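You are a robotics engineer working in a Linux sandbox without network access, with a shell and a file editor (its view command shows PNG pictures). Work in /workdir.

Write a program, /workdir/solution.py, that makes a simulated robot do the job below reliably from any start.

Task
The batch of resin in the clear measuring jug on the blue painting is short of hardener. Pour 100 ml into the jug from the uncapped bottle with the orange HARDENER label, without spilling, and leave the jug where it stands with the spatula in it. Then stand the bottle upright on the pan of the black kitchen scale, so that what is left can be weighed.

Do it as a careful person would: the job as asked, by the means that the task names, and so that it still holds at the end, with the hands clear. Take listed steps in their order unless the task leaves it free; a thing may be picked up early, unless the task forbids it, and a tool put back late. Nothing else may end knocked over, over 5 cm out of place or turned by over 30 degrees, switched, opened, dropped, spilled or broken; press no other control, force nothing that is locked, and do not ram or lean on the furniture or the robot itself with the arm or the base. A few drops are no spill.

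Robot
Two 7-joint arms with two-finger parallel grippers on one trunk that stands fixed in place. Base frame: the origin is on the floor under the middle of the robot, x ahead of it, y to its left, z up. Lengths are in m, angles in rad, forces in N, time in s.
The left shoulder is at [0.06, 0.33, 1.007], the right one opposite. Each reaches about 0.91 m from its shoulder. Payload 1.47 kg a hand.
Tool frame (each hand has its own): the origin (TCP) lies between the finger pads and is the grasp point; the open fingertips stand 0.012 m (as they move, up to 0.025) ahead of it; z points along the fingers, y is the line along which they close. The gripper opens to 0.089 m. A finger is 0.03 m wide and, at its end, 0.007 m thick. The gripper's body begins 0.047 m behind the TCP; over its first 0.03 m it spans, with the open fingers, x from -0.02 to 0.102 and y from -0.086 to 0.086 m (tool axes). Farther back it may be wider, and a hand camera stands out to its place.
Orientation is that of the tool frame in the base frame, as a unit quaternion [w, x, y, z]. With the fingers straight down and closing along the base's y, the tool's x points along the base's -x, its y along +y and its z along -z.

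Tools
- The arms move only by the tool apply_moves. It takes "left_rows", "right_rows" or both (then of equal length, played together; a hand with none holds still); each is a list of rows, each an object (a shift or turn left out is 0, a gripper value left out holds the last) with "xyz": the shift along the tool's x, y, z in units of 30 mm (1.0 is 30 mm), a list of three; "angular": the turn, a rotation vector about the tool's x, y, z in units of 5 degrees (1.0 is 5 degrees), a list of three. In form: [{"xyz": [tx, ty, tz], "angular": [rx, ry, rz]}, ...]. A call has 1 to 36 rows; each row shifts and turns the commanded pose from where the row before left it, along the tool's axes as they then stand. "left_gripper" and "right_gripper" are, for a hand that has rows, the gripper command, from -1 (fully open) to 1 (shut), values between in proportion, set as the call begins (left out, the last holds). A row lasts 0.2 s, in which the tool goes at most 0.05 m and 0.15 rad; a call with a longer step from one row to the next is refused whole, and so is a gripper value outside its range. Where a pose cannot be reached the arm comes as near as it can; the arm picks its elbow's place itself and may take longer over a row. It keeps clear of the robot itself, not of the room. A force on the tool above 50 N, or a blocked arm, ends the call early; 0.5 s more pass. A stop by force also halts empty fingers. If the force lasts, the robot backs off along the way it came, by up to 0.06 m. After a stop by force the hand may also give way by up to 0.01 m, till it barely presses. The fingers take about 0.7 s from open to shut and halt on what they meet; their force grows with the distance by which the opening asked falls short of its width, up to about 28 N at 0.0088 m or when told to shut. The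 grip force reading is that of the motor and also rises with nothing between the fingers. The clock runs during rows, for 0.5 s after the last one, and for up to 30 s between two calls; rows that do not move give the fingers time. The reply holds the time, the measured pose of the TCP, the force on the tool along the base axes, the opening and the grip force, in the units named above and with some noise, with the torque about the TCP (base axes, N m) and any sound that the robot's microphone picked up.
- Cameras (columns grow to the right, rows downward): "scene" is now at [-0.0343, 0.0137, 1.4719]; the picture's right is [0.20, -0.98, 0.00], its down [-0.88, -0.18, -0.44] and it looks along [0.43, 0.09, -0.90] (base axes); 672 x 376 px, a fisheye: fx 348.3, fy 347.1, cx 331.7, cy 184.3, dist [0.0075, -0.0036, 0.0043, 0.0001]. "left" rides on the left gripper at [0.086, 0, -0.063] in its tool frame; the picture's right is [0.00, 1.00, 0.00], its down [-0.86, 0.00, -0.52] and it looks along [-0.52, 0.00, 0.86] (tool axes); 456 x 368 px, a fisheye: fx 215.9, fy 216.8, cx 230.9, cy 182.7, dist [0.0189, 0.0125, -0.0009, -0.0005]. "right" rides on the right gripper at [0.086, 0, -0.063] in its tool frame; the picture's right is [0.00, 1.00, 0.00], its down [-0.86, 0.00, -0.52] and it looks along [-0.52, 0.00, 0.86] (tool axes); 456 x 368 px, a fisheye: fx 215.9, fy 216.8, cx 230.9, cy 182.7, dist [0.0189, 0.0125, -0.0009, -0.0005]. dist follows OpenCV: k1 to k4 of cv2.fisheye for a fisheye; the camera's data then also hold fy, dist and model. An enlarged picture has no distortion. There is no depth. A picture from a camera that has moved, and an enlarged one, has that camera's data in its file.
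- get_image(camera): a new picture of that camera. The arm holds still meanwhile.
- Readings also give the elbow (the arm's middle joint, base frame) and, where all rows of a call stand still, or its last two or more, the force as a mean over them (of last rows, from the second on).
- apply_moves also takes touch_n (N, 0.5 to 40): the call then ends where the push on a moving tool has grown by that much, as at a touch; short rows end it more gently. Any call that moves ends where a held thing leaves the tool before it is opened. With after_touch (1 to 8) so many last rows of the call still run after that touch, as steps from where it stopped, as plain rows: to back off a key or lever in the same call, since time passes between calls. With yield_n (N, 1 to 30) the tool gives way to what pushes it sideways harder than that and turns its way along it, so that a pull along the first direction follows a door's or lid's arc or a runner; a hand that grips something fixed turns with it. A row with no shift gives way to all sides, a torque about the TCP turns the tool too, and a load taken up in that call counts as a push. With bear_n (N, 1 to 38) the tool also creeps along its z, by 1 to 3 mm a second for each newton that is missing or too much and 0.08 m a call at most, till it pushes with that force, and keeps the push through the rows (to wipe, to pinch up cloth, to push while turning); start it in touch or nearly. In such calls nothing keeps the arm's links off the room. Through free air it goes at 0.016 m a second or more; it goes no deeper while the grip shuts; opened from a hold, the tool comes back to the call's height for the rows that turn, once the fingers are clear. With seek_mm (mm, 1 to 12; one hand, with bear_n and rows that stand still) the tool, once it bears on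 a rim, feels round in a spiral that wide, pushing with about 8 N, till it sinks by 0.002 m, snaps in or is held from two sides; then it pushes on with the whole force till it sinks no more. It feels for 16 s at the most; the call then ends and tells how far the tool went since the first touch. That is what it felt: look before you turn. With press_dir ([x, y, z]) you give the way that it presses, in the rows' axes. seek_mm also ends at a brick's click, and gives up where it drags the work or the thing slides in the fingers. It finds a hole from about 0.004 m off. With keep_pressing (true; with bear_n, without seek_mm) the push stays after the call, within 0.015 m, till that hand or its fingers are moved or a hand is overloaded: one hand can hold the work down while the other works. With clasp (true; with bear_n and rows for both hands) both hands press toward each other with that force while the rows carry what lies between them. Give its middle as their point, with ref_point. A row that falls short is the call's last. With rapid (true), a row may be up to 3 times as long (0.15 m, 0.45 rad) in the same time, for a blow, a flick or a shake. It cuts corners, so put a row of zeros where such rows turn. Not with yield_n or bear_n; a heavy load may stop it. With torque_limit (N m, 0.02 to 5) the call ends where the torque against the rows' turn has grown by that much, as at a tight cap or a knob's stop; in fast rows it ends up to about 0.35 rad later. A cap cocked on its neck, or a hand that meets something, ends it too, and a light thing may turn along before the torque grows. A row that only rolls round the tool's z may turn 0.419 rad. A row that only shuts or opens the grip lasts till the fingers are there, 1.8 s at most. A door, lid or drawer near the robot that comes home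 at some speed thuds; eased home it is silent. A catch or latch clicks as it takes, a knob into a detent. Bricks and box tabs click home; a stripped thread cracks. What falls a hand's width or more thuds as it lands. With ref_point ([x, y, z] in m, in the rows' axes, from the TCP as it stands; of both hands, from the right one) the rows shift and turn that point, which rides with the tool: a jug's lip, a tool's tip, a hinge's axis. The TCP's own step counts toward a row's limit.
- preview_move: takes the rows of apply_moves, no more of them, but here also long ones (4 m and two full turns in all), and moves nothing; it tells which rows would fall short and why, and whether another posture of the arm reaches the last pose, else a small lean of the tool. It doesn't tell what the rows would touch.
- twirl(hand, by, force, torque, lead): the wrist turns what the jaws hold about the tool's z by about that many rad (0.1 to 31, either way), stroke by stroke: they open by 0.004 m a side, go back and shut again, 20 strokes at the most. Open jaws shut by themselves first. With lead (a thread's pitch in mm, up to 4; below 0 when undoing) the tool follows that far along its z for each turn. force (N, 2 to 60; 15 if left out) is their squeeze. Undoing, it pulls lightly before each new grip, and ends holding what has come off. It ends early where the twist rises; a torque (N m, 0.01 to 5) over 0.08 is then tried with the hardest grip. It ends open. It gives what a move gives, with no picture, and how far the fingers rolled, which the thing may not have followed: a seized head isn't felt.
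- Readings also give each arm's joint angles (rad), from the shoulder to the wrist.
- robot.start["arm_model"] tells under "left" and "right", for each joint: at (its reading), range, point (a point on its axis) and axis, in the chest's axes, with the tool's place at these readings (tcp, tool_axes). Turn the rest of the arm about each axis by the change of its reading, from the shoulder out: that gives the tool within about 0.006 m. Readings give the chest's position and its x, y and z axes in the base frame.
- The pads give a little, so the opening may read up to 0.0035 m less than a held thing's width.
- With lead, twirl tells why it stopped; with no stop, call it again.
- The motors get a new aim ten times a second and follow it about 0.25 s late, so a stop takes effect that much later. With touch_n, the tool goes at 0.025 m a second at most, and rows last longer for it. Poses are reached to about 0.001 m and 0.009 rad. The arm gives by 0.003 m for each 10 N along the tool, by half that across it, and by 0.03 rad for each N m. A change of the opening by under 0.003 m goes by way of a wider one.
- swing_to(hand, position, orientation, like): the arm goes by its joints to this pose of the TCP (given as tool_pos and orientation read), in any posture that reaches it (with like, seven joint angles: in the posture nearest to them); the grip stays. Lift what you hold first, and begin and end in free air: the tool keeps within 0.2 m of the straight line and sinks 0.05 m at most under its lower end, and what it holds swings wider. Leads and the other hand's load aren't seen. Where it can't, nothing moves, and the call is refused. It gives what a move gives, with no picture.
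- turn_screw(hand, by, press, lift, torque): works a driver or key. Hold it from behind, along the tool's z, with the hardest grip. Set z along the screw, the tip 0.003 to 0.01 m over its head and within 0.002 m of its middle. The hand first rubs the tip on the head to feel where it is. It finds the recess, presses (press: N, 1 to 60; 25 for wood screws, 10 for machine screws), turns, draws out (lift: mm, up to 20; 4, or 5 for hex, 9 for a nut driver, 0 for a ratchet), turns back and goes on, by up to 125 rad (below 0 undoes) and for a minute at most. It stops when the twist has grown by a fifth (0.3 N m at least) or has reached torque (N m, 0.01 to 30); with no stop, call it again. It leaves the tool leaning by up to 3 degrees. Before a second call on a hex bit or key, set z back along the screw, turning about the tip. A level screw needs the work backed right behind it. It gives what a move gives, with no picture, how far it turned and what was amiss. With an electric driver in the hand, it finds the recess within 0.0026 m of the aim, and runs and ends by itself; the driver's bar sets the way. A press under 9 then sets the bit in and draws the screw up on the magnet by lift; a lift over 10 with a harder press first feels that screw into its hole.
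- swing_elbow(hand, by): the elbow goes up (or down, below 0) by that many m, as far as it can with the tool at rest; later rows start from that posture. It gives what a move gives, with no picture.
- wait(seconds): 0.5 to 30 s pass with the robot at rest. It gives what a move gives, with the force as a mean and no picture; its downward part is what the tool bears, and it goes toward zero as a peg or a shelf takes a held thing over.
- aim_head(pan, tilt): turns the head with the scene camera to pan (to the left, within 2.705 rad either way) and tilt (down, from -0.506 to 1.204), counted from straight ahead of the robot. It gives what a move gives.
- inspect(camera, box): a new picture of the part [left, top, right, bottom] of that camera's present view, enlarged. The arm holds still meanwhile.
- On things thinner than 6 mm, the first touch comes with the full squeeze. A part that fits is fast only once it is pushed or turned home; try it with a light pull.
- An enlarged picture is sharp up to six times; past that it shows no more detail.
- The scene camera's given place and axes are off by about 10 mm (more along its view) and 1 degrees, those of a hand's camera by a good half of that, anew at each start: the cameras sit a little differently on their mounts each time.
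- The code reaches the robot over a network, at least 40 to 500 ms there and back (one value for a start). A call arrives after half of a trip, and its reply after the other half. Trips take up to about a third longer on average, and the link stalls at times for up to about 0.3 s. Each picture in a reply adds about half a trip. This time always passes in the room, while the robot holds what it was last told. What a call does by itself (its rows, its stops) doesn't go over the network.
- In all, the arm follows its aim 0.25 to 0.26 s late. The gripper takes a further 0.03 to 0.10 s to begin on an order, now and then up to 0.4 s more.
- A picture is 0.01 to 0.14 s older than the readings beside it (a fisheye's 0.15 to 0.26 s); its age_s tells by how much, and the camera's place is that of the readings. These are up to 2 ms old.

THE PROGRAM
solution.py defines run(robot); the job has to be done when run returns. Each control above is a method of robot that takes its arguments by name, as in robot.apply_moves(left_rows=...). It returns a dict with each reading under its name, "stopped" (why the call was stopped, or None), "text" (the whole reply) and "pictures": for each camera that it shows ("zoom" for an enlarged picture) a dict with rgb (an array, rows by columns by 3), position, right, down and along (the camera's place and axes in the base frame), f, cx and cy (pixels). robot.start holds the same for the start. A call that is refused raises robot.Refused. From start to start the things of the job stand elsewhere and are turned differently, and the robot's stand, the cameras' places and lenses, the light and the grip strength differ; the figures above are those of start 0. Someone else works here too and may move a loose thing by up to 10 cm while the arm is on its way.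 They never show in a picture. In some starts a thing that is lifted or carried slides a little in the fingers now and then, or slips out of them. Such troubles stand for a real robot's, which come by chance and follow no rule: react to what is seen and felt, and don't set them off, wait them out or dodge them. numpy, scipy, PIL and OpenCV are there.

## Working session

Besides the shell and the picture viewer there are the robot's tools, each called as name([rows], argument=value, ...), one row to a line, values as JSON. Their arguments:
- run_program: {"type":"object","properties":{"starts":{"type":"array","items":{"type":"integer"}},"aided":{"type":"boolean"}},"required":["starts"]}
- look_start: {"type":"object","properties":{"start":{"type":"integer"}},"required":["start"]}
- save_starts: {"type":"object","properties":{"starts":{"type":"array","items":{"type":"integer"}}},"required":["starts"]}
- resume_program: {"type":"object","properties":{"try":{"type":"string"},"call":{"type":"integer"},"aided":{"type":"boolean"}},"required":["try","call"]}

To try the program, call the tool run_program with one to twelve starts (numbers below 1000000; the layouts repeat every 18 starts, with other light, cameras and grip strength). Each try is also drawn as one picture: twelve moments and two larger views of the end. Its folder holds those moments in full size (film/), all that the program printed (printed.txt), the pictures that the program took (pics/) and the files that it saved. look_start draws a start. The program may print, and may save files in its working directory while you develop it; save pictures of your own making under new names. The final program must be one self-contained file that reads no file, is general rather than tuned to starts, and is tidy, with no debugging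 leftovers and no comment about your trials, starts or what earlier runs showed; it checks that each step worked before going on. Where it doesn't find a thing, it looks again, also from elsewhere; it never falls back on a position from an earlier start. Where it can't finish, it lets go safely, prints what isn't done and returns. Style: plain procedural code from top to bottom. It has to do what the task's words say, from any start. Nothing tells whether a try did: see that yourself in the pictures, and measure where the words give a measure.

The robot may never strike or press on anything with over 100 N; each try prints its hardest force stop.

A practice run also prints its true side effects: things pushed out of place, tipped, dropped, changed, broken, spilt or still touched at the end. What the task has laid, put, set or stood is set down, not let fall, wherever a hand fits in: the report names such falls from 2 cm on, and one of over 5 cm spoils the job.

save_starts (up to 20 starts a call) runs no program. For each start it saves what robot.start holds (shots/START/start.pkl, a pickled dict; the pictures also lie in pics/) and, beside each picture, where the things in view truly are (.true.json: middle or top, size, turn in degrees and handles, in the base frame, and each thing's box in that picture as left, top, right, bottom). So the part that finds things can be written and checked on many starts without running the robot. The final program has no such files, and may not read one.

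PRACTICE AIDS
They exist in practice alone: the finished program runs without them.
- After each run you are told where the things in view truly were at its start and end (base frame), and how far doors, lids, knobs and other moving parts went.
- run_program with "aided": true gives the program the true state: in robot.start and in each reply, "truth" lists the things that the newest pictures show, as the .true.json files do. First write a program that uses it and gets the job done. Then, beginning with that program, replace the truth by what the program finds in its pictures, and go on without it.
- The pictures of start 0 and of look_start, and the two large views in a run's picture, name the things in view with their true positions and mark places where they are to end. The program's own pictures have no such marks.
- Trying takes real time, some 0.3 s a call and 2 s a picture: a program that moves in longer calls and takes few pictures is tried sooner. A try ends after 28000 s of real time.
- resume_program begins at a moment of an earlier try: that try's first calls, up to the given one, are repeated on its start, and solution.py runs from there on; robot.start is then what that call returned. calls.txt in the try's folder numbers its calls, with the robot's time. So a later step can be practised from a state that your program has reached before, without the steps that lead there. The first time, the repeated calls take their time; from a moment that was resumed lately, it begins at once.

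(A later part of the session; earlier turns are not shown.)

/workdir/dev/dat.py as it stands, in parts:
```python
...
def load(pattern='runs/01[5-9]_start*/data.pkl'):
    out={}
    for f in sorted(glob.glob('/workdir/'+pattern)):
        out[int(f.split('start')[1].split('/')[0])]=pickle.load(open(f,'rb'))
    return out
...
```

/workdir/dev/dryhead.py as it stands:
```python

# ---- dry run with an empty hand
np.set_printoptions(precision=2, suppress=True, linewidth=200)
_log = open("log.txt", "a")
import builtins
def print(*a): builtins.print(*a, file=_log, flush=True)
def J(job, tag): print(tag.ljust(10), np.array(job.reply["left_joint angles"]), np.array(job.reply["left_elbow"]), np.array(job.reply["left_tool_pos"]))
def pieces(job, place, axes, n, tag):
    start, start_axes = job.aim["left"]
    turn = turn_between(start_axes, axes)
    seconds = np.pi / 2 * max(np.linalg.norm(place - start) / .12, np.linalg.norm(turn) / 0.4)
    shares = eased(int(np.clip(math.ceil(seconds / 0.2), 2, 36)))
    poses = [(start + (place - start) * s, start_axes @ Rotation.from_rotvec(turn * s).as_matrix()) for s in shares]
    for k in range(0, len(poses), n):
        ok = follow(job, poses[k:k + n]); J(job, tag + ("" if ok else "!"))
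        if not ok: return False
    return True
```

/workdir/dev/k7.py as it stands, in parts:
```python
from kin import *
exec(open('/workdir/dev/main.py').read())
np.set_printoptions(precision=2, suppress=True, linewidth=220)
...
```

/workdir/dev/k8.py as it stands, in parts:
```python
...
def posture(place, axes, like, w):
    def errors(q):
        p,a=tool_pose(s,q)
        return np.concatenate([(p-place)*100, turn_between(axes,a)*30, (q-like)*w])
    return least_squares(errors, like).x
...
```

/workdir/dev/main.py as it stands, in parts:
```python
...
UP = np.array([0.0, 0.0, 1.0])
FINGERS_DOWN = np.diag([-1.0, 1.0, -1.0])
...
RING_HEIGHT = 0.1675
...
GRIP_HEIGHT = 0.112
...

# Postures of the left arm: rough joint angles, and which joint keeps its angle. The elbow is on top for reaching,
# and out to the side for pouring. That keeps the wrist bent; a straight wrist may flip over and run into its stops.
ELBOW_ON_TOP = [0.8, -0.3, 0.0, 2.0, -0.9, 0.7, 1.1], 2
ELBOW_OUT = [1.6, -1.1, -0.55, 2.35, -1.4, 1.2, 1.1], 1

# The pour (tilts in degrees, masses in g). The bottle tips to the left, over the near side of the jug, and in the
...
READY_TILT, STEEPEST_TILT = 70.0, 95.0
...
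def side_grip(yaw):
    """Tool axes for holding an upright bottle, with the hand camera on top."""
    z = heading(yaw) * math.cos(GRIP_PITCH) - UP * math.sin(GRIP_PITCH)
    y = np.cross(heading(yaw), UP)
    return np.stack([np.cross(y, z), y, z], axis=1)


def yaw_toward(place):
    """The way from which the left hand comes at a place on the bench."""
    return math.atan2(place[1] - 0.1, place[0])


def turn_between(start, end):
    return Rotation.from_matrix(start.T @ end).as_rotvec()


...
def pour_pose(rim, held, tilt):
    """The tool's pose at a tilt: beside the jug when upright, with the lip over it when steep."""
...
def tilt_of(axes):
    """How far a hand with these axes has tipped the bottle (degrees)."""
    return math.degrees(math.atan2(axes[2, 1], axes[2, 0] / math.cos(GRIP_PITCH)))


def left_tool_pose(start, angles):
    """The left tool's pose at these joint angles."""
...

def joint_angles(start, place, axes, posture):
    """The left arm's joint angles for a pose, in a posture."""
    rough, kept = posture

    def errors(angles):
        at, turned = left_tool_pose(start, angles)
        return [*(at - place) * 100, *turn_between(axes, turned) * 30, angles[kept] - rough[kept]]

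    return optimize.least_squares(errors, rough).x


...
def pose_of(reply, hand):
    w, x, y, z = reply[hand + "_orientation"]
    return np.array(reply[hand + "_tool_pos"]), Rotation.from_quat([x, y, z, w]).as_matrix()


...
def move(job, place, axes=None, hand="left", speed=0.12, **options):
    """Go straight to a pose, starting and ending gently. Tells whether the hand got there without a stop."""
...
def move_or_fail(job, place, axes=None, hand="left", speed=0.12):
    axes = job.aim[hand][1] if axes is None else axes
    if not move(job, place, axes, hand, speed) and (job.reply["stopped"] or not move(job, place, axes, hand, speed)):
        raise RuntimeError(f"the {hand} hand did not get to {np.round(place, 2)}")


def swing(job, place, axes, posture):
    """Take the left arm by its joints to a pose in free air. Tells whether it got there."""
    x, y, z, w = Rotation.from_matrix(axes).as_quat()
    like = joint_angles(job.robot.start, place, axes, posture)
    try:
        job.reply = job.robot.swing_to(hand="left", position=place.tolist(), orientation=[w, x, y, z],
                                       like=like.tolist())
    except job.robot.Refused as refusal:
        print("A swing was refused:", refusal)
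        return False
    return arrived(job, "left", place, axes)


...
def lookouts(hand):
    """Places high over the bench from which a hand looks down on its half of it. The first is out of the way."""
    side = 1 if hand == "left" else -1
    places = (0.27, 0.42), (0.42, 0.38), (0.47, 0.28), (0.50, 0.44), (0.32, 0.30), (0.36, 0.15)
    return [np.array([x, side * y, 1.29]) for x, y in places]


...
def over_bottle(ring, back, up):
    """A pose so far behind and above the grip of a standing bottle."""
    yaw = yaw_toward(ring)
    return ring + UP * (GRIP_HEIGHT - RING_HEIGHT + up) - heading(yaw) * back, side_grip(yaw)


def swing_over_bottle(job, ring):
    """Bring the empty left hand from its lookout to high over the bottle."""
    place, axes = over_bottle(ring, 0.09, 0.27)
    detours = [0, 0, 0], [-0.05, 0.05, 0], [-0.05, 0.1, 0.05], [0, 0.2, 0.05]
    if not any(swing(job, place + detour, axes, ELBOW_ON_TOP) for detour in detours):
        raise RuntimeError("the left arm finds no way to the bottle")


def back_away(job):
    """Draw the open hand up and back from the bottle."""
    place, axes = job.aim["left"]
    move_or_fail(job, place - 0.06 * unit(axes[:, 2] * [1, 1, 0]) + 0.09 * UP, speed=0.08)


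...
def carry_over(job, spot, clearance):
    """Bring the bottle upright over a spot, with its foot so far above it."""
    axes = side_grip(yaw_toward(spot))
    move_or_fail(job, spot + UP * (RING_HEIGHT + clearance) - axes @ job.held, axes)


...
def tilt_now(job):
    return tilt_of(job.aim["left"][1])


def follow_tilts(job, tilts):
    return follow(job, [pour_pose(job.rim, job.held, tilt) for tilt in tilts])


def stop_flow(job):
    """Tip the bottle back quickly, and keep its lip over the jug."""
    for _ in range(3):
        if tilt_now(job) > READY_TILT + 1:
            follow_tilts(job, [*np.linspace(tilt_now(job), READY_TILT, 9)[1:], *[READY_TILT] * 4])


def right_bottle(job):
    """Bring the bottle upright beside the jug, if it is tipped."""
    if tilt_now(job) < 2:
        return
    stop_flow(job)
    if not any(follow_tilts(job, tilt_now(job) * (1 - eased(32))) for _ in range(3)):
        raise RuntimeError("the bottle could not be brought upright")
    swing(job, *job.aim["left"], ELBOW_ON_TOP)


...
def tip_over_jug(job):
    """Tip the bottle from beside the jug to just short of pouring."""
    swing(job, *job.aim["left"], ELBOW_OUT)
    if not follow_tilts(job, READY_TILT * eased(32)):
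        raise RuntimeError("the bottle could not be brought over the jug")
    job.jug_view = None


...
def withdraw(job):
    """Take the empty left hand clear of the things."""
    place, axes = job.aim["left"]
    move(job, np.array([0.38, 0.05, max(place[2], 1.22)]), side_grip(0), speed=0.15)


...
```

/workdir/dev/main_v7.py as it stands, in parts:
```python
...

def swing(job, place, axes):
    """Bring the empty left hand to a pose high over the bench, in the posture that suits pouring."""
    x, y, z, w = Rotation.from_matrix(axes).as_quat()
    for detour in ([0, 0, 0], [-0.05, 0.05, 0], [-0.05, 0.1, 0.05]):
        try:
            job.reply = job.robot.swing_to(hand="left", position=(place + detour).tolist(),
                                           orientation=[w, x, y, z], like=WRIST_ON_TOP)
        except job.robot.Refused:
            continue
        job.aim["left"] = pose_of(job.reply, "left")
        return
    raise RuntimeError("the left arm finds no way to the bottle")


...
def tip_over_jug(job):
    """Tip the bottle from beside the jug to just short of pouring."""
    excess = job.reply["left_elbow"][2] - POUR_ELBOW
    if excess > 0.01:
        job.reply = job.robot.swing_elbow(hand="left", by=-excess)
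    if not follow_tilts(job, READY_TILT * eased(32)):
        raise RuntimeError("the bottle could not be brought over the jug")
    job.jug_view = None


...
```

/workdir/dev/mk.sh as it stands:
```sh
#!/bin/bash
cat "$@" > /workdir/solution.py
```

```bash
cd /workdir; for r in 024_* ; do :; done; cd runs; for r in 024_* 025_* 026_* 027_* 028_*; do echo "== $r"; cat $r/log.txt 2>/dev/null | cut -c1-520; done
```

```text
== 024_start0
beside     [ 1.16 -0.84 -0.46  2.35 -1.15  0.82  1.  ] [0.01 0.51 1.24] [0.47 0.17 1.22]
25.1
    26.6 None time_s: 26.6 [-0.63 -0.39  0.2 ] [0.12 0.11 0.14]
lowered    [ 1.63 -1.06 -0.6   2.32 -1.43  1.21  1.1 ] [0.1  0.56 1.19] [0.47 0.17 1.23]
ready      [ 1.31 -1.69 -1.12  2.6  -1.49  0.52  1.5 ] [0.03 0.63 0.99] [0.49 0.28 1.16]
peak       [ 1.29 -1.7  -1.26  2.61 -1.59  0.3   1.76] [0.03 0.62 0.98] [0.49 0.28 1.16]
       88.15608582807643
peak       [ 1.28 -1.7  -1.26  2.61 -1.58  0.29  1.75] [0.03 0.62 0.99] [0.49 0.28 1.16]
       87.90221006046728
dipped     [ 1.28 -1.62 -1.13  2.6  -1.45  0.44  1.5 ] [0.02 0.63 1.01] [0.49 0.28 1.16]
upright    [ 1.44 -0.96 -0.56  2.33 -1.31  1.04  1.07] [0.06 0.55 1.21] [0.47 0.17 1.22]
carry      [ 1.63 -0.6  -0.73  2.2  -1.36  0.81  1.23] [0.1  0.46 1.27] [0.49 0.04 1.19]
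carry      [ 1.54  0.38 -0.77  1.71 -0.42  0.18  0.76] [0.1  0.19 1.27] [ 0.53 -0.22  1.12]
carry      [ 1.28  0.66 -0.47  1.3  -0.23  0.24  0.59] [0.14 0.13 1.21] [ 0.54 -0.32  1.1 ]
== 024_start37
beside     [ 1.2  -0.8  -0.32  2.35 -1.11  0.92  1.12] [0.01 0.5  1.25] [0.43 0.12 1.22]
23.2
    24.6 None time_s: 24.6 [ 0.88  0.15 -0.94] [0.23 0.41 0.22]
lowered    [ 1.88 -1.06 -0.55  2.32 -1.48  1.45  1.25] [0.16 0.54 1.19] [0.43 0.12 1.22]
ready      [ 1.33 -1.69 -1.04  2.71 -1.64  0.56  1.76] [0.03 0.63 1.  ] [0.45 0.23 1.16]
peak       [ 1.28 -1.7  -1.21  2.72 -1.86  0.34  2.1 ] [0.02 0.62 0.99] [0.45 0.23 1.16]
       88.36152979392199
peak       [ 1.27 -1.68 -1.21  2.72 -1.87  0.31  2.11] [0.02 0.62 0.99] [0.45 0.23 1.16]
       88.44062928631601
dipped     [ 1.24 -1.53 -1.06  2.71 -1.58  0.39  1.77] [0.01 0.62 1.04] [0.45 0.23 1.16]
upright    [ 1.43 -0.87 -0.43  2.34 -1.25  1.06  1.18] [0.06 0.53 1.23] [0.43 0.12 1.22]
carry      [ 1.58 -0.5  -0.57  2.19 -1.27  0.8   1.3 ] [0.09 0.43 1.28] [ 0.45 -0.02  1.19]
carry      [ 1.5   0.38 -0.61  1.64 -0.56  0.21  0.87] [0.1  0.18 1.26] [ 0.48 -0.27  1.13]
carry      [ 1.24  0.69 -0.32  1.21 -0.34  0.27  0.62] [0.15 0.12 1.2 ] [ 0.49 -0.37  1.1 ]
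== 024_start7
beside     [ 1.26 -0.99 -0.38  2.41 -1.16  1.02  1.04] [0.01 0.55 1.21] [0.43 0.17 1.23]
22.5
    23.6 None time_s: 23.6 [ 0.86 -0.46 -0.89] [ 0.31 -0.01  0.25]
lowered    [ 1.45 -1.06 -0.43  2.4  -1.27  1.17  1.09] [0.05 0.56 1.19] [0.43 0.17 1.23]
ready      [ 1.12 -1.7  -1.06  2.73 -1.29  0.5   1.42] [-0.02  0.61  1.  ] [0.45 0.28 1.16]
peak       [ 1.06 -1.67 -1.23  2.78 -1.34  0.24  1.59] [-0.04  0.61  0.99] [0.45 0.29 1.16]
       88.19806941499918
peak       [ 1.06 -1.67 -1.23  2.78 -1.33  0.23  1.59] [-0.04  0.61  1.  ] [0.45 0.29 1.16]
       88.36221934907815
dipped     [ 1.09 -1.65 -1.06  2.74 -1.24  0.44  1.39] [-0.04  0.61  1.01] [0.45 0.28 1.17]
upright    [ 1.27 -0.99 -0.38  2.4  -1.16  1.03  1.04] [0.01 0.54 1.21] [0.43 0.17 1.23]
carry      [ 1.39 -0.63 -0.46  2.3  -1.22  0.78  1.21] [0.06 0.47 1.27] [0.44 0.04 1.2 ]
carry      [ 1.5   0.2  -0.62  1.8  -0.83  0.25  1.07] [0.1  0.23 1.29] [ 0.47 -0.22  1.13]
carry      [ 1.29  0.52 -0.38  1.46 -0.54  0.21  0.82] [0.13 0.15 1.24] [ 0.49 -0.32  1.11]
== 024_start8
beside     [ 1.12 -0.95 -0.51  2.38 -1.14  0.82  0.86] [-0.01  0.53  1.22] [0.48 0.22 1.23]
25.9
    27.1 None time_s: 27.1 [ 1.97 -0.13  0.35] [ 0.2  -0.1  -0.49]
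lowered    [ 1.34 -1.06 -0.57  2.36 -1.29  1.    0.93] [0.03 0.57 1.19] [0.48 0.22 1.23]
ready      [ 1.23 -1.71 -1.12  2.56 -1.25  0.54  1.25] [0.01 0.62 0.99] [0.5  0.33 1.16]
peak       [ 1.19 -1.72 -1.25  2.6  -1.21  0.32  1.38] [-0.    0.62  0.98] [0.5  0.33 1.16]
       88.0758268322942
peak       [ 1.19 -1.72 -1.25  2.6  -1.21  0.32  1.38] [-0.    0.62  0.98] [0.5  0.33 1.16]
       87.6579045701135
dipped     [ 1.2  -1.66 -1.13  2.56 -1.19  0.48  1.22] [-0.01  0.62  1.  ] [0.5  0.33 1.17]
upright    [ 1.28 -1.03 -0.56  2.36 -1.25  0.96  0.92] [0.03 0.55 1.2 ] [0.48 0.22 1.23]
carry      [ 1.47 -0.7  -0.66  2.28 -1.32  0.78  1.14] [0.08 0.49 1.26] [0.49 0.08 1.19]
carry      [ 1.63  0.23 -0.88  1.85 -0.7   0.18  0.97] [0.09 0.23 1.28] [ 0.52 -0.17  1.13]
carry      [ 1.36  0.5  -0.57  1.55 -0.43  0.17  0.77] [0.12 0.16 1.24] [ 0.53 -0.27  1.1 ]
== 025_start12
at pan     [ 1.86  1.64 -1.77  1.53  1.97  0.76 -0.37] [0.02 0.04 1.  ] [ 0.54 -0.27  1.  ]
end        [ 2.69  1.29 -2.32  2.29  0.65  0.85  0.21] [-0.17  0.18  1.12] [0.38 0.05 1.22]
swing -1.3/1.17 | grasp -1.9/0.22 | grasp -0.6/-0.30 | grasp -0.4/-0.29 | grasp -0.4/-0.29 | lift -0.6/0.08 | beside 0.4/0.41 | ready 1.7/1.34 | peak 1.9/1.50 | peak 1.9/1.51 | dipped 1.7/1.44 | up 1.4/1.17 | pan 1.8/0.89 | pan 1.9/0.79 | pan 2.0/0.76 | back 1.8/0.89
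== 025_start14
at pan     [ 1.34  0.84 -0.49  1.34 -0.43  0.03  0.85] [0.14 0.09 1.17] [ 0.49 -0.37  0.99]
end        [ 1.93 -0.71 -0.47  2.2  -1.34  1.56  1.55] [0.14 0.47 1.26] [0.38 0.05 1.22]
swing -0.8/0.55 | grasp -1.7/0.34 | grasp -1.8/0.34 | grasp -1.8/0.34 | grasp -1.7/0.33 | lift -1.2/0.40 | beside -0.7/0.60 | ready -1.7/0.59 | peak -1.8/0.37 | peak -1.9/0.30 | dipped -1.6/0.35 | up -1.2/1.05 | pan -0.4/0.26 | pan -0.4/0.11 | pan -0.4/0.03 | back -0.5/0.10
== 025_start17
at pan     [ 1.14  0.41 -0.18  1.74 -1.68  0.2   1.88] [0.14 0.19 1.25] [ 0.44 -0.27  0.99]
end        [ 1.13 -0.59 -0.01  2.24 -1.04  1.15  1.41] [0.01 0.44 1.28] [0.38 0.05 1.22]
swing -1.1/1.26 | grasp -1.8/0.71 | grasp -1.7/0.70 | grasp -1.8/0.70 | grasp -1.8/0.70 | lift -1.4/0.84 | beside -1.0/1.09 | ready -0.9/0.56 | peak -0.8/0.39 | peak -0.8/0.38 | dipped -0.8/0.53 | up -0.9/0.94 | pan -1.1/0.29 | pan -1.5/0.21 | pan -1.7/0.20 | back -1.4/0.29
== 025_start2
at pan     [ 1.34  0.81 -0.58  1.41 -0.26  0.    0.73] [0.14 0.1  1.18] [ 0.54 -0.32  0.99]
end        [ 2.92  1.08 -2.35  2.32  0.24  0.73  0.51] [-0.17  0.24  1.18] [0.38 0.05 1.22]
swing -0.9/0.64 | grasp -1.7/0.05 | grasp -1.7/0.04 | grasp -1.6/0.02 | grasp -1.6/-0.01 | lift -1.0/0.23 | beside -1.2/0.78 | ready -1.5/0.50 | peak -1.6/0.30 | peak -1.7/0.25 | dipped -1.5/0.40 | up -1.3/1.00 | pan -0.2/0.24 | pan -0.3/0.07 | pan -0.3/0.00 | back -0.3/0.08
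== 025_start4
at pan     [ 1.13  0.41 -0.16  1.74 -1.7   0.2   1.9 ] [0.14 0.19 1.25] [ 0.44 -0.27  0.99]
end        [ 1.12 -0.59 -0.    2.24 -1.03  1.14  1.41] [0.01 0.44 1.28] [0.38 0.05 1.22]
swing -1.1/0.97 | grasp -1.9/0.48 | grasp -1.9/0.48 | grasp -1.9/0.48 | grasp -1.9/0.48 | lift -1.4/0.55 | beside -1.1/1.06 | ready -0.9/0.55 | peak -0.8/0.39 | peak -0.8/0.36 | dipped -0.8/0.52 | up -0.9/0.92 | pan -1.2/0.30 | pan -1.5/0.21 | pan -1.7/0.20 | back -1.4/0.28
== 025_start9
at pan     [ 1.45  0.72 -0.65  1.56 -0.65 -0.04  1.11] [0.12 0.11 1.2 ] [ 0.48 -0.32  0.99]
end        [ 1.87 -0.69 -0.44  2.21 -1.32  1.52  1.55] [0.12 0.47 1.27] [0.38 0.05 1.22]
swing -0.9/0.63 | grasp -1.7/0.15 | grasp -1.8/0.14 | grasp -1.7/0.14 | grasp -1.7/0.13 | lift -1.1/0.26 | beside -1.1/0.88 | ready -1.4/0.49 | peak -1.5/0.25 | peak -1.5/0.20 | dipped -1.4/0.41 | up -1.2/1.01 | pan -0.6/0.20 | pan -0.6/0.03 | pan -0.6/-0.04 | back -0.7/0.08
== 026_start12
A
swing   [ 1.6 -0.6 -0.6  2.1 -1.3  1.2  1.3] [0.1  0.46 1.27] 11.3
near    [ 1.7 -0.3 -1.1  2.3 -1.8  0.7  1.9] [0.12 0.4  1.29] 16.7
grasp   [ 1.7  0.2 -1.3  2.2 -1.9  0.2  2.3] [0.1  0.24 1.29] 19.8
again   [ 1.7  0.2 -1.3  2.2 -1.9  0.2  2.3] [0.1  0.24 1.29] 21.9
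back    [ 2.7  0.4 -2.3  2.4 -1.1  0.1  1.6] [-0.    0.25  1.29] 24.8
near    [ 2.2  0.6 -1.9  2.5 -0.7 -0.1  1.3] [0.01 0.17 1.26] 30.0
grasp   [ 1.8  0.7 -1.6  2.4 -0.6 -0.3  1.3] [0.06 0.13 1.22] 33.0
lift    [ 2.3  0.4 -2.   2.3 -0.6  0.1  1.1] [0.03 0.23 1.28] 38.6
beside  [ 3.   0.8 -2.8  2.5  0.4  0.4 -0.2] [-0.11  0.3   1.24] 42.1
B
swing   [ 1.6 -0.6 -0.6  2.1 -1.4  1.2  1.3] [0.1  0.47 1.27] 48.5
near    [ 1.7 -0.3 -1.1  2.3 -1.8  0.7  1.9] [0.11 0.4  1.29] 53.9
top     [ 1.6 -0.3 -1.   2.3 -1.7  0.6  1.9] [0.1  0.38 1.29] 54.9
grasp   [ 1.6  0.1 -1.2  2.2 -1.9  0.3  2.2] [0.11 0.27 1.3 ] 58.0
again   [ 1.5  0.1 -1.1  2.2 -1.9  0.3  2.2] [0.11 0.27 1.29] 60.2
back    [ 1.6 -0.5 -0.9  2.4 -1.6  0.8  1.7] [0.1  0.43 1.28] 63.1
near    [ 1.6 -0.3 -1.   2.3 -1.7  0.7  1.9] [0.11 0.38 1.3 ] 68.3
top     [ 1.4 -0.2 -0.9  2.3 -1.7  0.6  1.9] [0.1  0.37 1.3 ] 69.4
grasp   [ 1.4  0.1 -1.   2.2 -1.9  0.3  2.2] [0.11 0.28 1.3 ] 72.5
lift    [ 1.5 -0.2 -0.9  2.2 -1.5  0.6  1.6] [0.09 0.37 1.3 ] 78.1
beside  [ 1.3 -1.  -0.6  2.4 -1.2  0.9  0.9] [0.02 0.55 1.2 ] 81.6
== 026_start2
A
swing   [ 1.5 -0.1 -0.6  1.8 -0.9  0.6  1. ] [0.09 0.33 1.3 ] 11.4
near    [ 1.4  0.3 -0.8  1.9 -1.5  0.2  1.8] [0.11 0.22 1.28] 16.9
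grasp   [ 1.3  0.5 -0.7  1.8 -1.7  0.1  2.1] [0.13 0.17 1.24] 20.1
again   [ 1.4  0.5 -0.8  1.8 -1.7  0.   2.1] [0.14 0.16 1.24] 22.3
back    [ 1.5  0.1 -0.7  2.  -1.4  0.3  1.6] [0.1  0.25 1.29] 25.3
near    [ 1.4  0.3 -0.8  1.9 -1.5  0.1  1.8] [0.11 0.21 1.28] 30.6
grasp   [ 1.3  0.5 -0.8  1.8 -1.7  0.   2.1] [0.14 0.16 1.24] 33.8
lift    [ 1.2  0.3 -0.5  1.8 -1.   0.2  1.3] [0.13 0.23 1.28] 39.5
beside  [ 1.1 -0.8 -0.5  2.3 -1.1  0.8  1. ] [0.   0.5  1.24] 44.9
B
swing   [ 1.6 -0.1 -0.6  1.8 -0.9  0.6  1. ] [0.09 0.33 1.3 ] 50.3
near    [ 1.4  0.3 -0.8  1.9 -1.5  0.2  1.8] [0.11 0.22 1.27] 55.9
top     [ 1.4  0.3 -0.8  1.9 -1.5  0.2  1.8] [0.11 0.22 1.27] 56.9
grasp   [ 1.3  0.5 -0.8  1.8 -1.7  0.   2.1] [0.14 0.17 1.25] 60.1
again   [ 1.4  0.5 -0.8  1.8 -1.6  0.   2.1] [0.13 0.16 1.24] 62.6
back    [ 1.5  0.1 -0.7  2.  -1.4  0.3  1.6] [0.1  0.26 1.29] 65.5
near    [ 1.4  0.3 -0.8  1.9 -1.5  0.1  1.8] [0.11 0.22 1.28] 70.9
top     [ 0.9  0.2 -0.2  1.9 -1.6  0.3  1.8] [0.14 0.24 1.28] 72.5
grasp   [ 0.9  0.4 -0.2  1.8 -1.8  0.3  2. ] [0.17 0.21 1.26] 75.6
lift    [ 0.8  0.2 -0.1  1.8 -1.2  0.3  1.3] [0.15 0.25 1.28] 81.4
beside  [ 0.8 -0.7 -0.3  2.4 -0.9  0.6  0.8] [-0.04  0.45  1.26] 86.7
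== 027_start12
swing 0.6,-0.5,0.0/0.73 | grasp 0.3,0.1,0.1/0.41 | grasp 0.3,0.1,0.1/0.41 | beside 0.6,-0.8,-0.3/0.50 | ready 1.1,-1.5,-1.2/0.31 | e0.8mm -0.43deg | peak 1.1,-1.6,-1.3/0.16 | e0.8mm -0.26deg | up 9.2s 0.3,-0.8,0.0/0.39 | home -1.3,-0.7,1.6/-0.29 | grasp -1.3,-0.7,1.6/-0.29 | beside 0.3,-0.8,-0.0/0.40 | ready 1.1,-1.5,-1.2/0.32 | e0.3mm -0.13deg | peak 1.1,-1.6,-1.3/0.14 | e3.0mm -0.18deg | up 9.0s 0.3,-0.8,0.0/0.39 | pan 0.3,0.8,0.9/0.64 | [0.27 0.23 1.19] | end 0.2,-0.8,0.6/0.77
== 027_start14
swing 1.0,0.0,-0.0/0.55 | grasp 0.9,0.5,-0.1/0.23 | grasp 0.9,0.5,-0.1/0.22 | beside 0.8,-0.8,-0.1/0.68 | ready 1.1,-1.3,-1.1/0.16 | e0.5mm -0.27deg | peak 1.2,-1.5,-1.2/0.13 | e0.2mm -0.18deg | up 9.6s 0.6,-0.8,0.0/0.60 | home 0.6,0.5,0.3/0.36 | grasp 0.6,0.5,0.3/0.36 | beside 0.6,-0.8,0.0/0.59 | ready 1.1,-1.3,-1.0/0.15 | e1.2mm -0.21deg | peak 1.2,-1.6,-1.2/0.18 | e1.8mm -0.16deg | up 9.4s 0.6,-0.8,0.0/0.61 | pan 0.8,0.8,0.3/0.34 | [0.22 0.13 1.17] | end 0.7,-0.6,0.3/0.96
== 027_start17
swing 1.0,-0.8,0.0/1.16 | grasp 0.8,-0.3,-0.1/0.63 | grasp 0.8,-0.3,-0.1/0.62 | beside 1.0,-1.2,-0.2/0.97 | ready 0.6,-1.5,-0.8/0.38 | e1.0mm 0.01deg | peak 0.6,-1.6,-0.9/0.29 | e0.5mm 0.12deg | up 7.8s 0.4,-1.1,0.0/0.67 | home -0.6,-0.8,1.1/-0.15 | grasp -0.6,-0.8,1.1/-0.15 | beside 0.4,-1.1,0.0/0.67 | ready 0.6,-1.5,-0.8/0.38 | e0.9mm -0.15deg | peak 0.6,-1.6,-0.9/0.27 | e0.6mm 0.24deg | up 7.9s 0.4,-1.1,0.0/0.67 | pan -1.3,-0.6,2.1/-0.18 | [0.04 0.13 1.22] | end 0.1,-0.8,0.6/0.73
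== 027_start2
swing 0.8,-0.1,0.0/0.58 | grasp 0.7,0.4,0.0/0.31 | grasp 0.7,0.4,0.0/0.31 | beside 0.7,-0.7,-0.2/0.52 | ready 1.4,-1.7,-1.1/0.53 | e0.3mm -0.35deg | peak 1.3,-1.7,-1.3/0.27 | e0.5mm -0.09deg | up 9.2s 0.4,-0.7,-0.0/0.41 | home 0.3,0.4,0.6/0.49 | grasp 0.3,0.4,0.6/0.48 | beside 0.4,-0.7,0.0/0.41 | ready 1.4,-1.7,-1.1/0.53 | e0.5mm -0.03deg | peak 1.3,-1.6,-1.3/0.21 | e1.8mm -0.05deg | up 9.2s 0.4,-0.7,-0.0/0.41 | pan 0.6,0.8,0.5/0.42 | [0.24 0.17 1.18] | end 0.5,-0.7,0.4/0.87
== 028_start14
lift    [ 0.9   0.35 -0.05  1.62 -1.07  0.3   1.23] [0.16 0.21 1.26] 15.0
want    [ 1.94 -1.1  -0.55  2.33 -1.52  1.52  1.26]
out     [ 1.3  -0.84 -0.36  2.36 -1.18  0.99  1.16] [0.03 0.52 1.24] 17.6
ready   [ 1.12 -1.36 -1.05  2.73 -1.51  0.2   1.77] [-0.02  0.6   1.1 ] 25.1
peak    [ 1.22 -1.53 -1.21  2.7  -1.93  0.17  2.24] [0.   0.62 1.04] 30.0
up      [ 1.25 -0.83 -0.34  2.36 -1.16  0.96  1.15] [0.02 0.51 1.24] 40.9
pan     [ 1.03  0.68 -0.    1.18 -0.74  0.34  0.85] [0.17 0.14 1.2 ] 43.9
down    [ 1.16  0.79 -0.26  1.28 -0.91  0.12  1.18] [0.17 0.11 1.18] 46.5
want    [ 2.2  -1.25 -0.56  2.33 -1.66  1.77  1.26]
out     [ 1.92 -1.09 -0.55  2.34 -1.51  1.5   1.26] [0.17 0.54 1.18] 52.6
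ready   [ 1.33 -1.71 -1.04  2.73 -1.67  0.58  1.78] [0.03 0.63 0.99] 60.0
peak    [ 1.27 -1.7  -1.21  2.74 -1.87  0.33  2.1 ] [0.02 0.62 0.99] 64.8
up      [ 1.43 -0.87 -0.42  2.35 -1.25  1.08  1.2 ] [0.05 0.52 1.23] 75.6
pan     [ 1.04  0.68 -0.01  1.17 -0.73  0.35  0.84] [0.17 0.14 1.2 ] 78.6
down    [ 1.16  0.79 -0.25  1.28 -0.9   0.12  1.16] [0.16 0.11 1.17] 81.2
== 028_start17
lift    [ 0.94 -0.56 -0.2   2.51 -1.31  0.76  1.58] [-0.    0.43  1.28] 11.8
want    [ 0.49 -1.14 -0.03  2.61 -0.45  0.69  0.49]
out     [-0.6  -0.88  0.3   2.14 -2.35 -0.94  2.51] [-0.09  0.21  1.24] 14.5
ready   [-0.32 -0.39 -0.45  2.55 -1.76 -1.24  2.24] [-0.01  0.33  1.3 ] 21.5
peak    [-0.28 -0.28 -0.52  2.64 -1.6  -1.4   2.29] [0.02 0.35 1.3 ] 25.9
up      [-0.59 -0.87  0.3   2.14 -2.36 -0.94  2.52] [-0.09  0.21  1.23] 35.8
pan     [ 1.    0.27  0.    1.72 -1.16  0.28  1.3 ] [0.13 0.22 1.27] 38.4
down    [ 1.08  0.42 -0.11  1.73 -1.71  0.22  1.9 ] [0.14 0.19 1.25] 40.5
want    [ 1.24 -1.25 -0.29  2.53 -1.11  1.17  0.96]
out     [-0.56 -0.86  0.29  2.14 -2.38 -0.92  2.54] [-0.09  0.22  1.23] 45.2
ready   [-0.25 -0.41 -0.51  2.56 -1.77 -1.22  2.25] [-0.02  0.34  1.3 ] 52.2
peak    [-0.21 -0.29 -0.58  2.64 -1.62 -1.37  2.29] [0.01 0.35 1.3 ] 56.6
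up      [-0.56 -0.86  0.29  2.13 -2.39 -0.92  2.55] [-0.09  0.21  1.24] 66.6
pan     [ 0.99  0.27  0.02  1.72 -1.15  0.3   1.29] [0.13 0.22 1.27] 69.2
down    [ 1.07  0.41 -0.09  1.74 -1.69  0.23  1.87] [0.14 0.19 1.25] 71.4
```

```bash
cd /workdir; sed -n 372,392p dev/main.py; python3 - <<'E'
import pickle, json, glob, numpy as np
for k in range(18):
    f=sorted(glob.glob(f'/workdir/shots/{k}/pics/*scene*.true.json') or glob.glob(f'/workdir/shots/{k}/*scene*.true.json'))
    T=json.load(open(f[0]))
    T=T if isinstance(T,list) else T.get('things',T)
    d={t['name']:t for t in T}
    print(k, d['hardener bottle']['centre'], d.get('measuring jug',{}).get('centre'), d.get('kitchen scale pan',{}).get('top'))
E
```

```text
def lookouts(hand):
    """Places high over the bench from which a hand looks down on its half of it. The first is out of the way."""
    side = 1 if hand == "left" else -1
    places = (0.27, 0.42), (0.42, 0.38), (0.47, 0.28), (0.50, 0.44), (0.32, 0.30), (0.36, 0.15)
    return [np.array([x, side * y, 1.29]) for x, y in places]


def prepare_hand(job, hand):
    """Take a hand out of the head's view, and find where its camera really sits."""
    pictures = [job.robot.start["pictures"][hand]]
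    job.mount[hand] = seen_from(pictures[0], *pose_of(job.robot.start, hand))
    for place in lookouts(hand):
        move(job, place, FINGERS_DOWN, hand, speed=0.2, **{hand + "_gripper": -1})
        pictures.append(picture(job, hand))
        shift = find_camera_shift(job.mount[hand], pictures)
        if shift is not None:
            job.shift[hand] = shift
            job.mount[hand]["position"] += shift
            move(job, lookouts(hand)[0], hand=hand, speed=0.2)
            return
0 [0.563, -0.112, 0.951] [0.541, 0.391, 1.009] [0.538, -0.32, 0.878]
1 [0.515, -0.123, 0.951] [0.491, 0.341, 1.009] [0.488, -0.37, 0.878]
2 [0.577, -0.136, 0.951] [0.541, 0.391, 1.009] [0.538, -0.32, 0.878]
3 [0.525, 0.064, 0.951] [0.491, 0.441, 1.009] [0.488, -0.27, 0.878]
4 [0.458, -0.049, 0.951] [0.441, 0.441, 1.009] [0.438, -0.27, 0.878]
5 [0.56, -0.069, 0.951] [0.541, 0.391, 1.009] [0.538, -0.32, 0.878]
6 [0.565, -0.08, 0.951] [0.541, 0.441, 1.009] [0.538, -0.27, 0.878]
7 [0.553, 0.055, 0.951] [0.491, 0.391, 1.009] [0.488, -0.32, 0.878]
8 [0.573, -0.112, 0.951] [0.541, 0.441, 1.009] [0.538, -0.27, 0.878]
9 [0.531, -0.171, 0.951] [0.491, 0.391, 1.009] [0.488, -0.32, 0.878]
10 [0.569, 0.019, 0.951] [0.541, 0.441, 1.009] [0.538, -0.27, 0.878]
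11 [0.514, 0.023, 0.951] [0.491, 0.391, 1.009] [0.488, -0.32, 0.878]
12 [0.596, 0.105, 0.951] [0.541, 0.441, 1.009] [0.538, -0.27, 0.878]
13 [0.497, -0.043, 0.951] [0.491, 0.441, 1.009] [0.488, -0.27, 0.878]
14 [0.543, -0.224, 0.951] [0.491, 0.341, 1.009] [0.488, -0.37, 0.878]
15 [0.522, -0.145, 0.951] [0.491, 0.341, 1.009] [0.488, -0.37, 0.878]
16 [0.55, -0.14, 0.951] [0.541, 0.391, 1.009] [0.538, -0.32, 0.878]
17 [0.461, 0.109, 0.951] [0.441, 0.441, 1.009] [0.438, -0.27, 0.878]
```

```bash
cd /workdir; cp dev/main.py dev/main_v8.py; python3 - <<'E'
p='/workdir/dev/main.py'; s=open(p).read()
def rep(a,b):
    global s
    assert s.count(a)==1,(a,s.count(a)); s=s.replace(a,b)
rep('''# Postures of the left arm: rough joint angles, and which joint keeps its angle. The elbow is on top for reaching,
# and out to the side for pouring. That keeps the wrist bent; a straight wrist may flip over and run into its stops.
ELBOW_ON_TOP = [0.8, -0.3, 0.0, 2.0, -0.9, 0.7, 1.1], 2
ELBOW_OUT = [1.6, -1.1, -0.55, 2.35, -1.4, 1.2, 1.1], 1
''','''# The left elbow is on top for reaching (rough joint angles), and lower for pouring (its height in m).
# That keeps the wrist bent; a straight wrist may flip over and run into its stops.
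ELBOW_ON_TOP = [0.8, -0.3, 0.0, 2.0, -0.9, 0.7, 1.1]
POUR_ELBOW = 1.19
UPPER_ARM_TWIST, WRIST_BEND = 2, 5
''')
rep('''def joint_angles(start, place, axes, posture):
    """The left arm's joint angles for a pose, in a posture."""
    rough, kept = posture

    def errors(angles):
        at, turned = left_tool_pose(start, angles)
        return [*(at - place) * 100, *turn_between(axes, turned) * 30, angles[kept] - rough[kept]]

    return optimize.least_squares(errors, rough).x
''','''def joint_angles(start, place, axes):
    """The left arm's joint angles for a pose, with the elbow on top and the upper arm untwisted."""
    def errors(angles):
        at, turned = left_tool_pose(start, angles)
        return [*(at - place) * 100, *turn_between(axes, turned) * 30, angles[UPPER_ARM_TWIST]]

    return optimize.least_squares(errors, ELBOW_ON_TOP).x
''')
rep('''def swing(job, place, axes, posture):
    """Take the left arm by its joints to a pose in free air. Tells whether it got there."""''','''def swing(job, place, axes):
    """Take the left arm by its joints to a pose in free air, with the elbow on top. Tells whether it got there."""''')
rep("joint_angles(job.robot.start, place, axes, posture)","joint_angles(job.robot.start, place, axes)")
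rep("swing(job, place + detour, axes, ELBOW_ON_TOP)","swing(job, place + detour, axes)")
rep('''    swing(job, *job.aim["left"], ELBOW_ON_TOP)
''','')
rep('''    swing(job, *job.aim["left"], ELBOW_OUT)
''','''    excess = job.reply["left_elbow"][2] - POUR_ELBOW
    if excess > 0.01:
        job.reply = job.robot.swing_elbow(hand="left", by=-excess)
''')
rep('''    """Bring the bottle upright over a spot, with its foot so far above it."""
    axes = side_grip(yaw_toward(spot))
    move_or_fail(job, spot + UP * (RING_HEIGHT + clearance) - axes @ job.held, axes)
''','''    """Bring the bottle upright over a spot, with its foot so far above it. High up, a flipped wrist is put right."""
    axes = side_grip(yaw_toward(spot))
    place = spot + UP * (RING_HEIGHT + clearance) - axes @ job.held
    if clearance > 0.1 and job.reply["left_joint angles"][WRIST_BEND] < -0.4:
        swing(job, place + UP * 0.04, axes)
    move_or_fail(job, place, axes)
''')
open(p,'w').write(s)
E
cat > dev/r8.py <<'E'
def run(robot):
    job = SimpleNamespace(robot=robot, reply=robot.start, mount={}, shift={}, holding=False, poured=0.0,
                          aim={hand: pose_of(robot.start, hand) for hand in ("left", "right")})
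    T = {t["name"]: t for t in robot.start["truth"]}
    rng = np.random.default_rng(int(robot.start["pictures"]["scene"]["rgb"].sum()))
    ring = np.array(T["hardener bottle"]["centre"]) + [0, 0, .076]
    pan = np.array(T["kitchen scale pan"]["top"]); job.rim = pan + [.005, .6935, .201] + rng.normal(0, .002, 3)
    job.held = side_grip(0).T @ (UP * (RING_HEIGHT - GRIP_HEIGHT) + rng.normal(0, .002, 3) * [1, 0, 1])
    out = []
    def K(tag, ok=True):
        q = job.reply["left_joint angles"]; out.append("%s%s %.1f,%.1f,%.1f/%.2f" % (tag, "" if ok else "!", q[0], q[1], q[2], q[5]))
    def E():
        p, R = pose_of(job.reply, "left"); out.append("e%.1f %.2f" % (np.linalg.norm(p - job.aim["left"][0]) * 1000, tilt_of(R) - tilt_now(job)))
    def grasp(n):
        for rep in range(n):
            for b, u in ((.09, .17), (.06, .09), (.035, .05)): ok = move(job, *over_bottle(ring, b, u))
            ok = move(job, *over_bottle(ring, 0, 0), speed=.04)
            if rep == n - 1: K("grasp", ok)
            if rep < n - 1: move(job, *over_bottle(ring, 0, .03)); move(job, *over_bottle(ring, 0, 0)); back_away(job)
        for u in (.03, .07, .13): ok = move(job, *over_bottle(ring, 0, u), speed=.06)
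    def pour(tilts):
        K("beside", move(job, *pour_pose(job.rim, job.held, 0)))
        tip_over_jug(job); K("ready")
        for n, tilt in enumerate(tilts):
            ok = follow_tilts(job, [*np.linspace(READY_TILT, tilt - 5, 7)[1:], *np.linspace(tilt - 5, tilt, 7)[1:], *[tilt] * 7])
            if n == len(tilts) - 1: K("peak", ok); E()
            stop_flow(job)
        right_bottle(job); K("up")
    for hand in ("left", "right"): move(job, lookouts(hand)[0], FINGERS_DOWN, hand, speed=.2)
    move(job, lookouts("left")[1], speed=.2); move(job, lookouts("left")[0], speed=.2)
    try:
        swing_over_bottle(job, ring); K("swing")
        grasp(2); pour((87,))
        home = ring - UP * RING_HEIGHT
        for h in (.13, .035, 0): carry_over(job, home, h)
        K("home"); back_away(job); grasp(1); pour((87, 88, 87, 86, 90))
        for h in (.11, .035, .0): carry_over(job, pan, h)
        K("pan"); out.append(str(np.array(job.reply["left_elbow"])))
        back_away(job); withdraw(job); K("end")
    except RuntimeError as e: K("FAIL " + str(e))
    print(" | ".join(out))
E
sh dev/mk.sh dev/main.py dev/dryhead.py dev/r8.py; python3 -c "import ast;ast.parse(open('solution.py').read())"
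```

```text
(no output)
```

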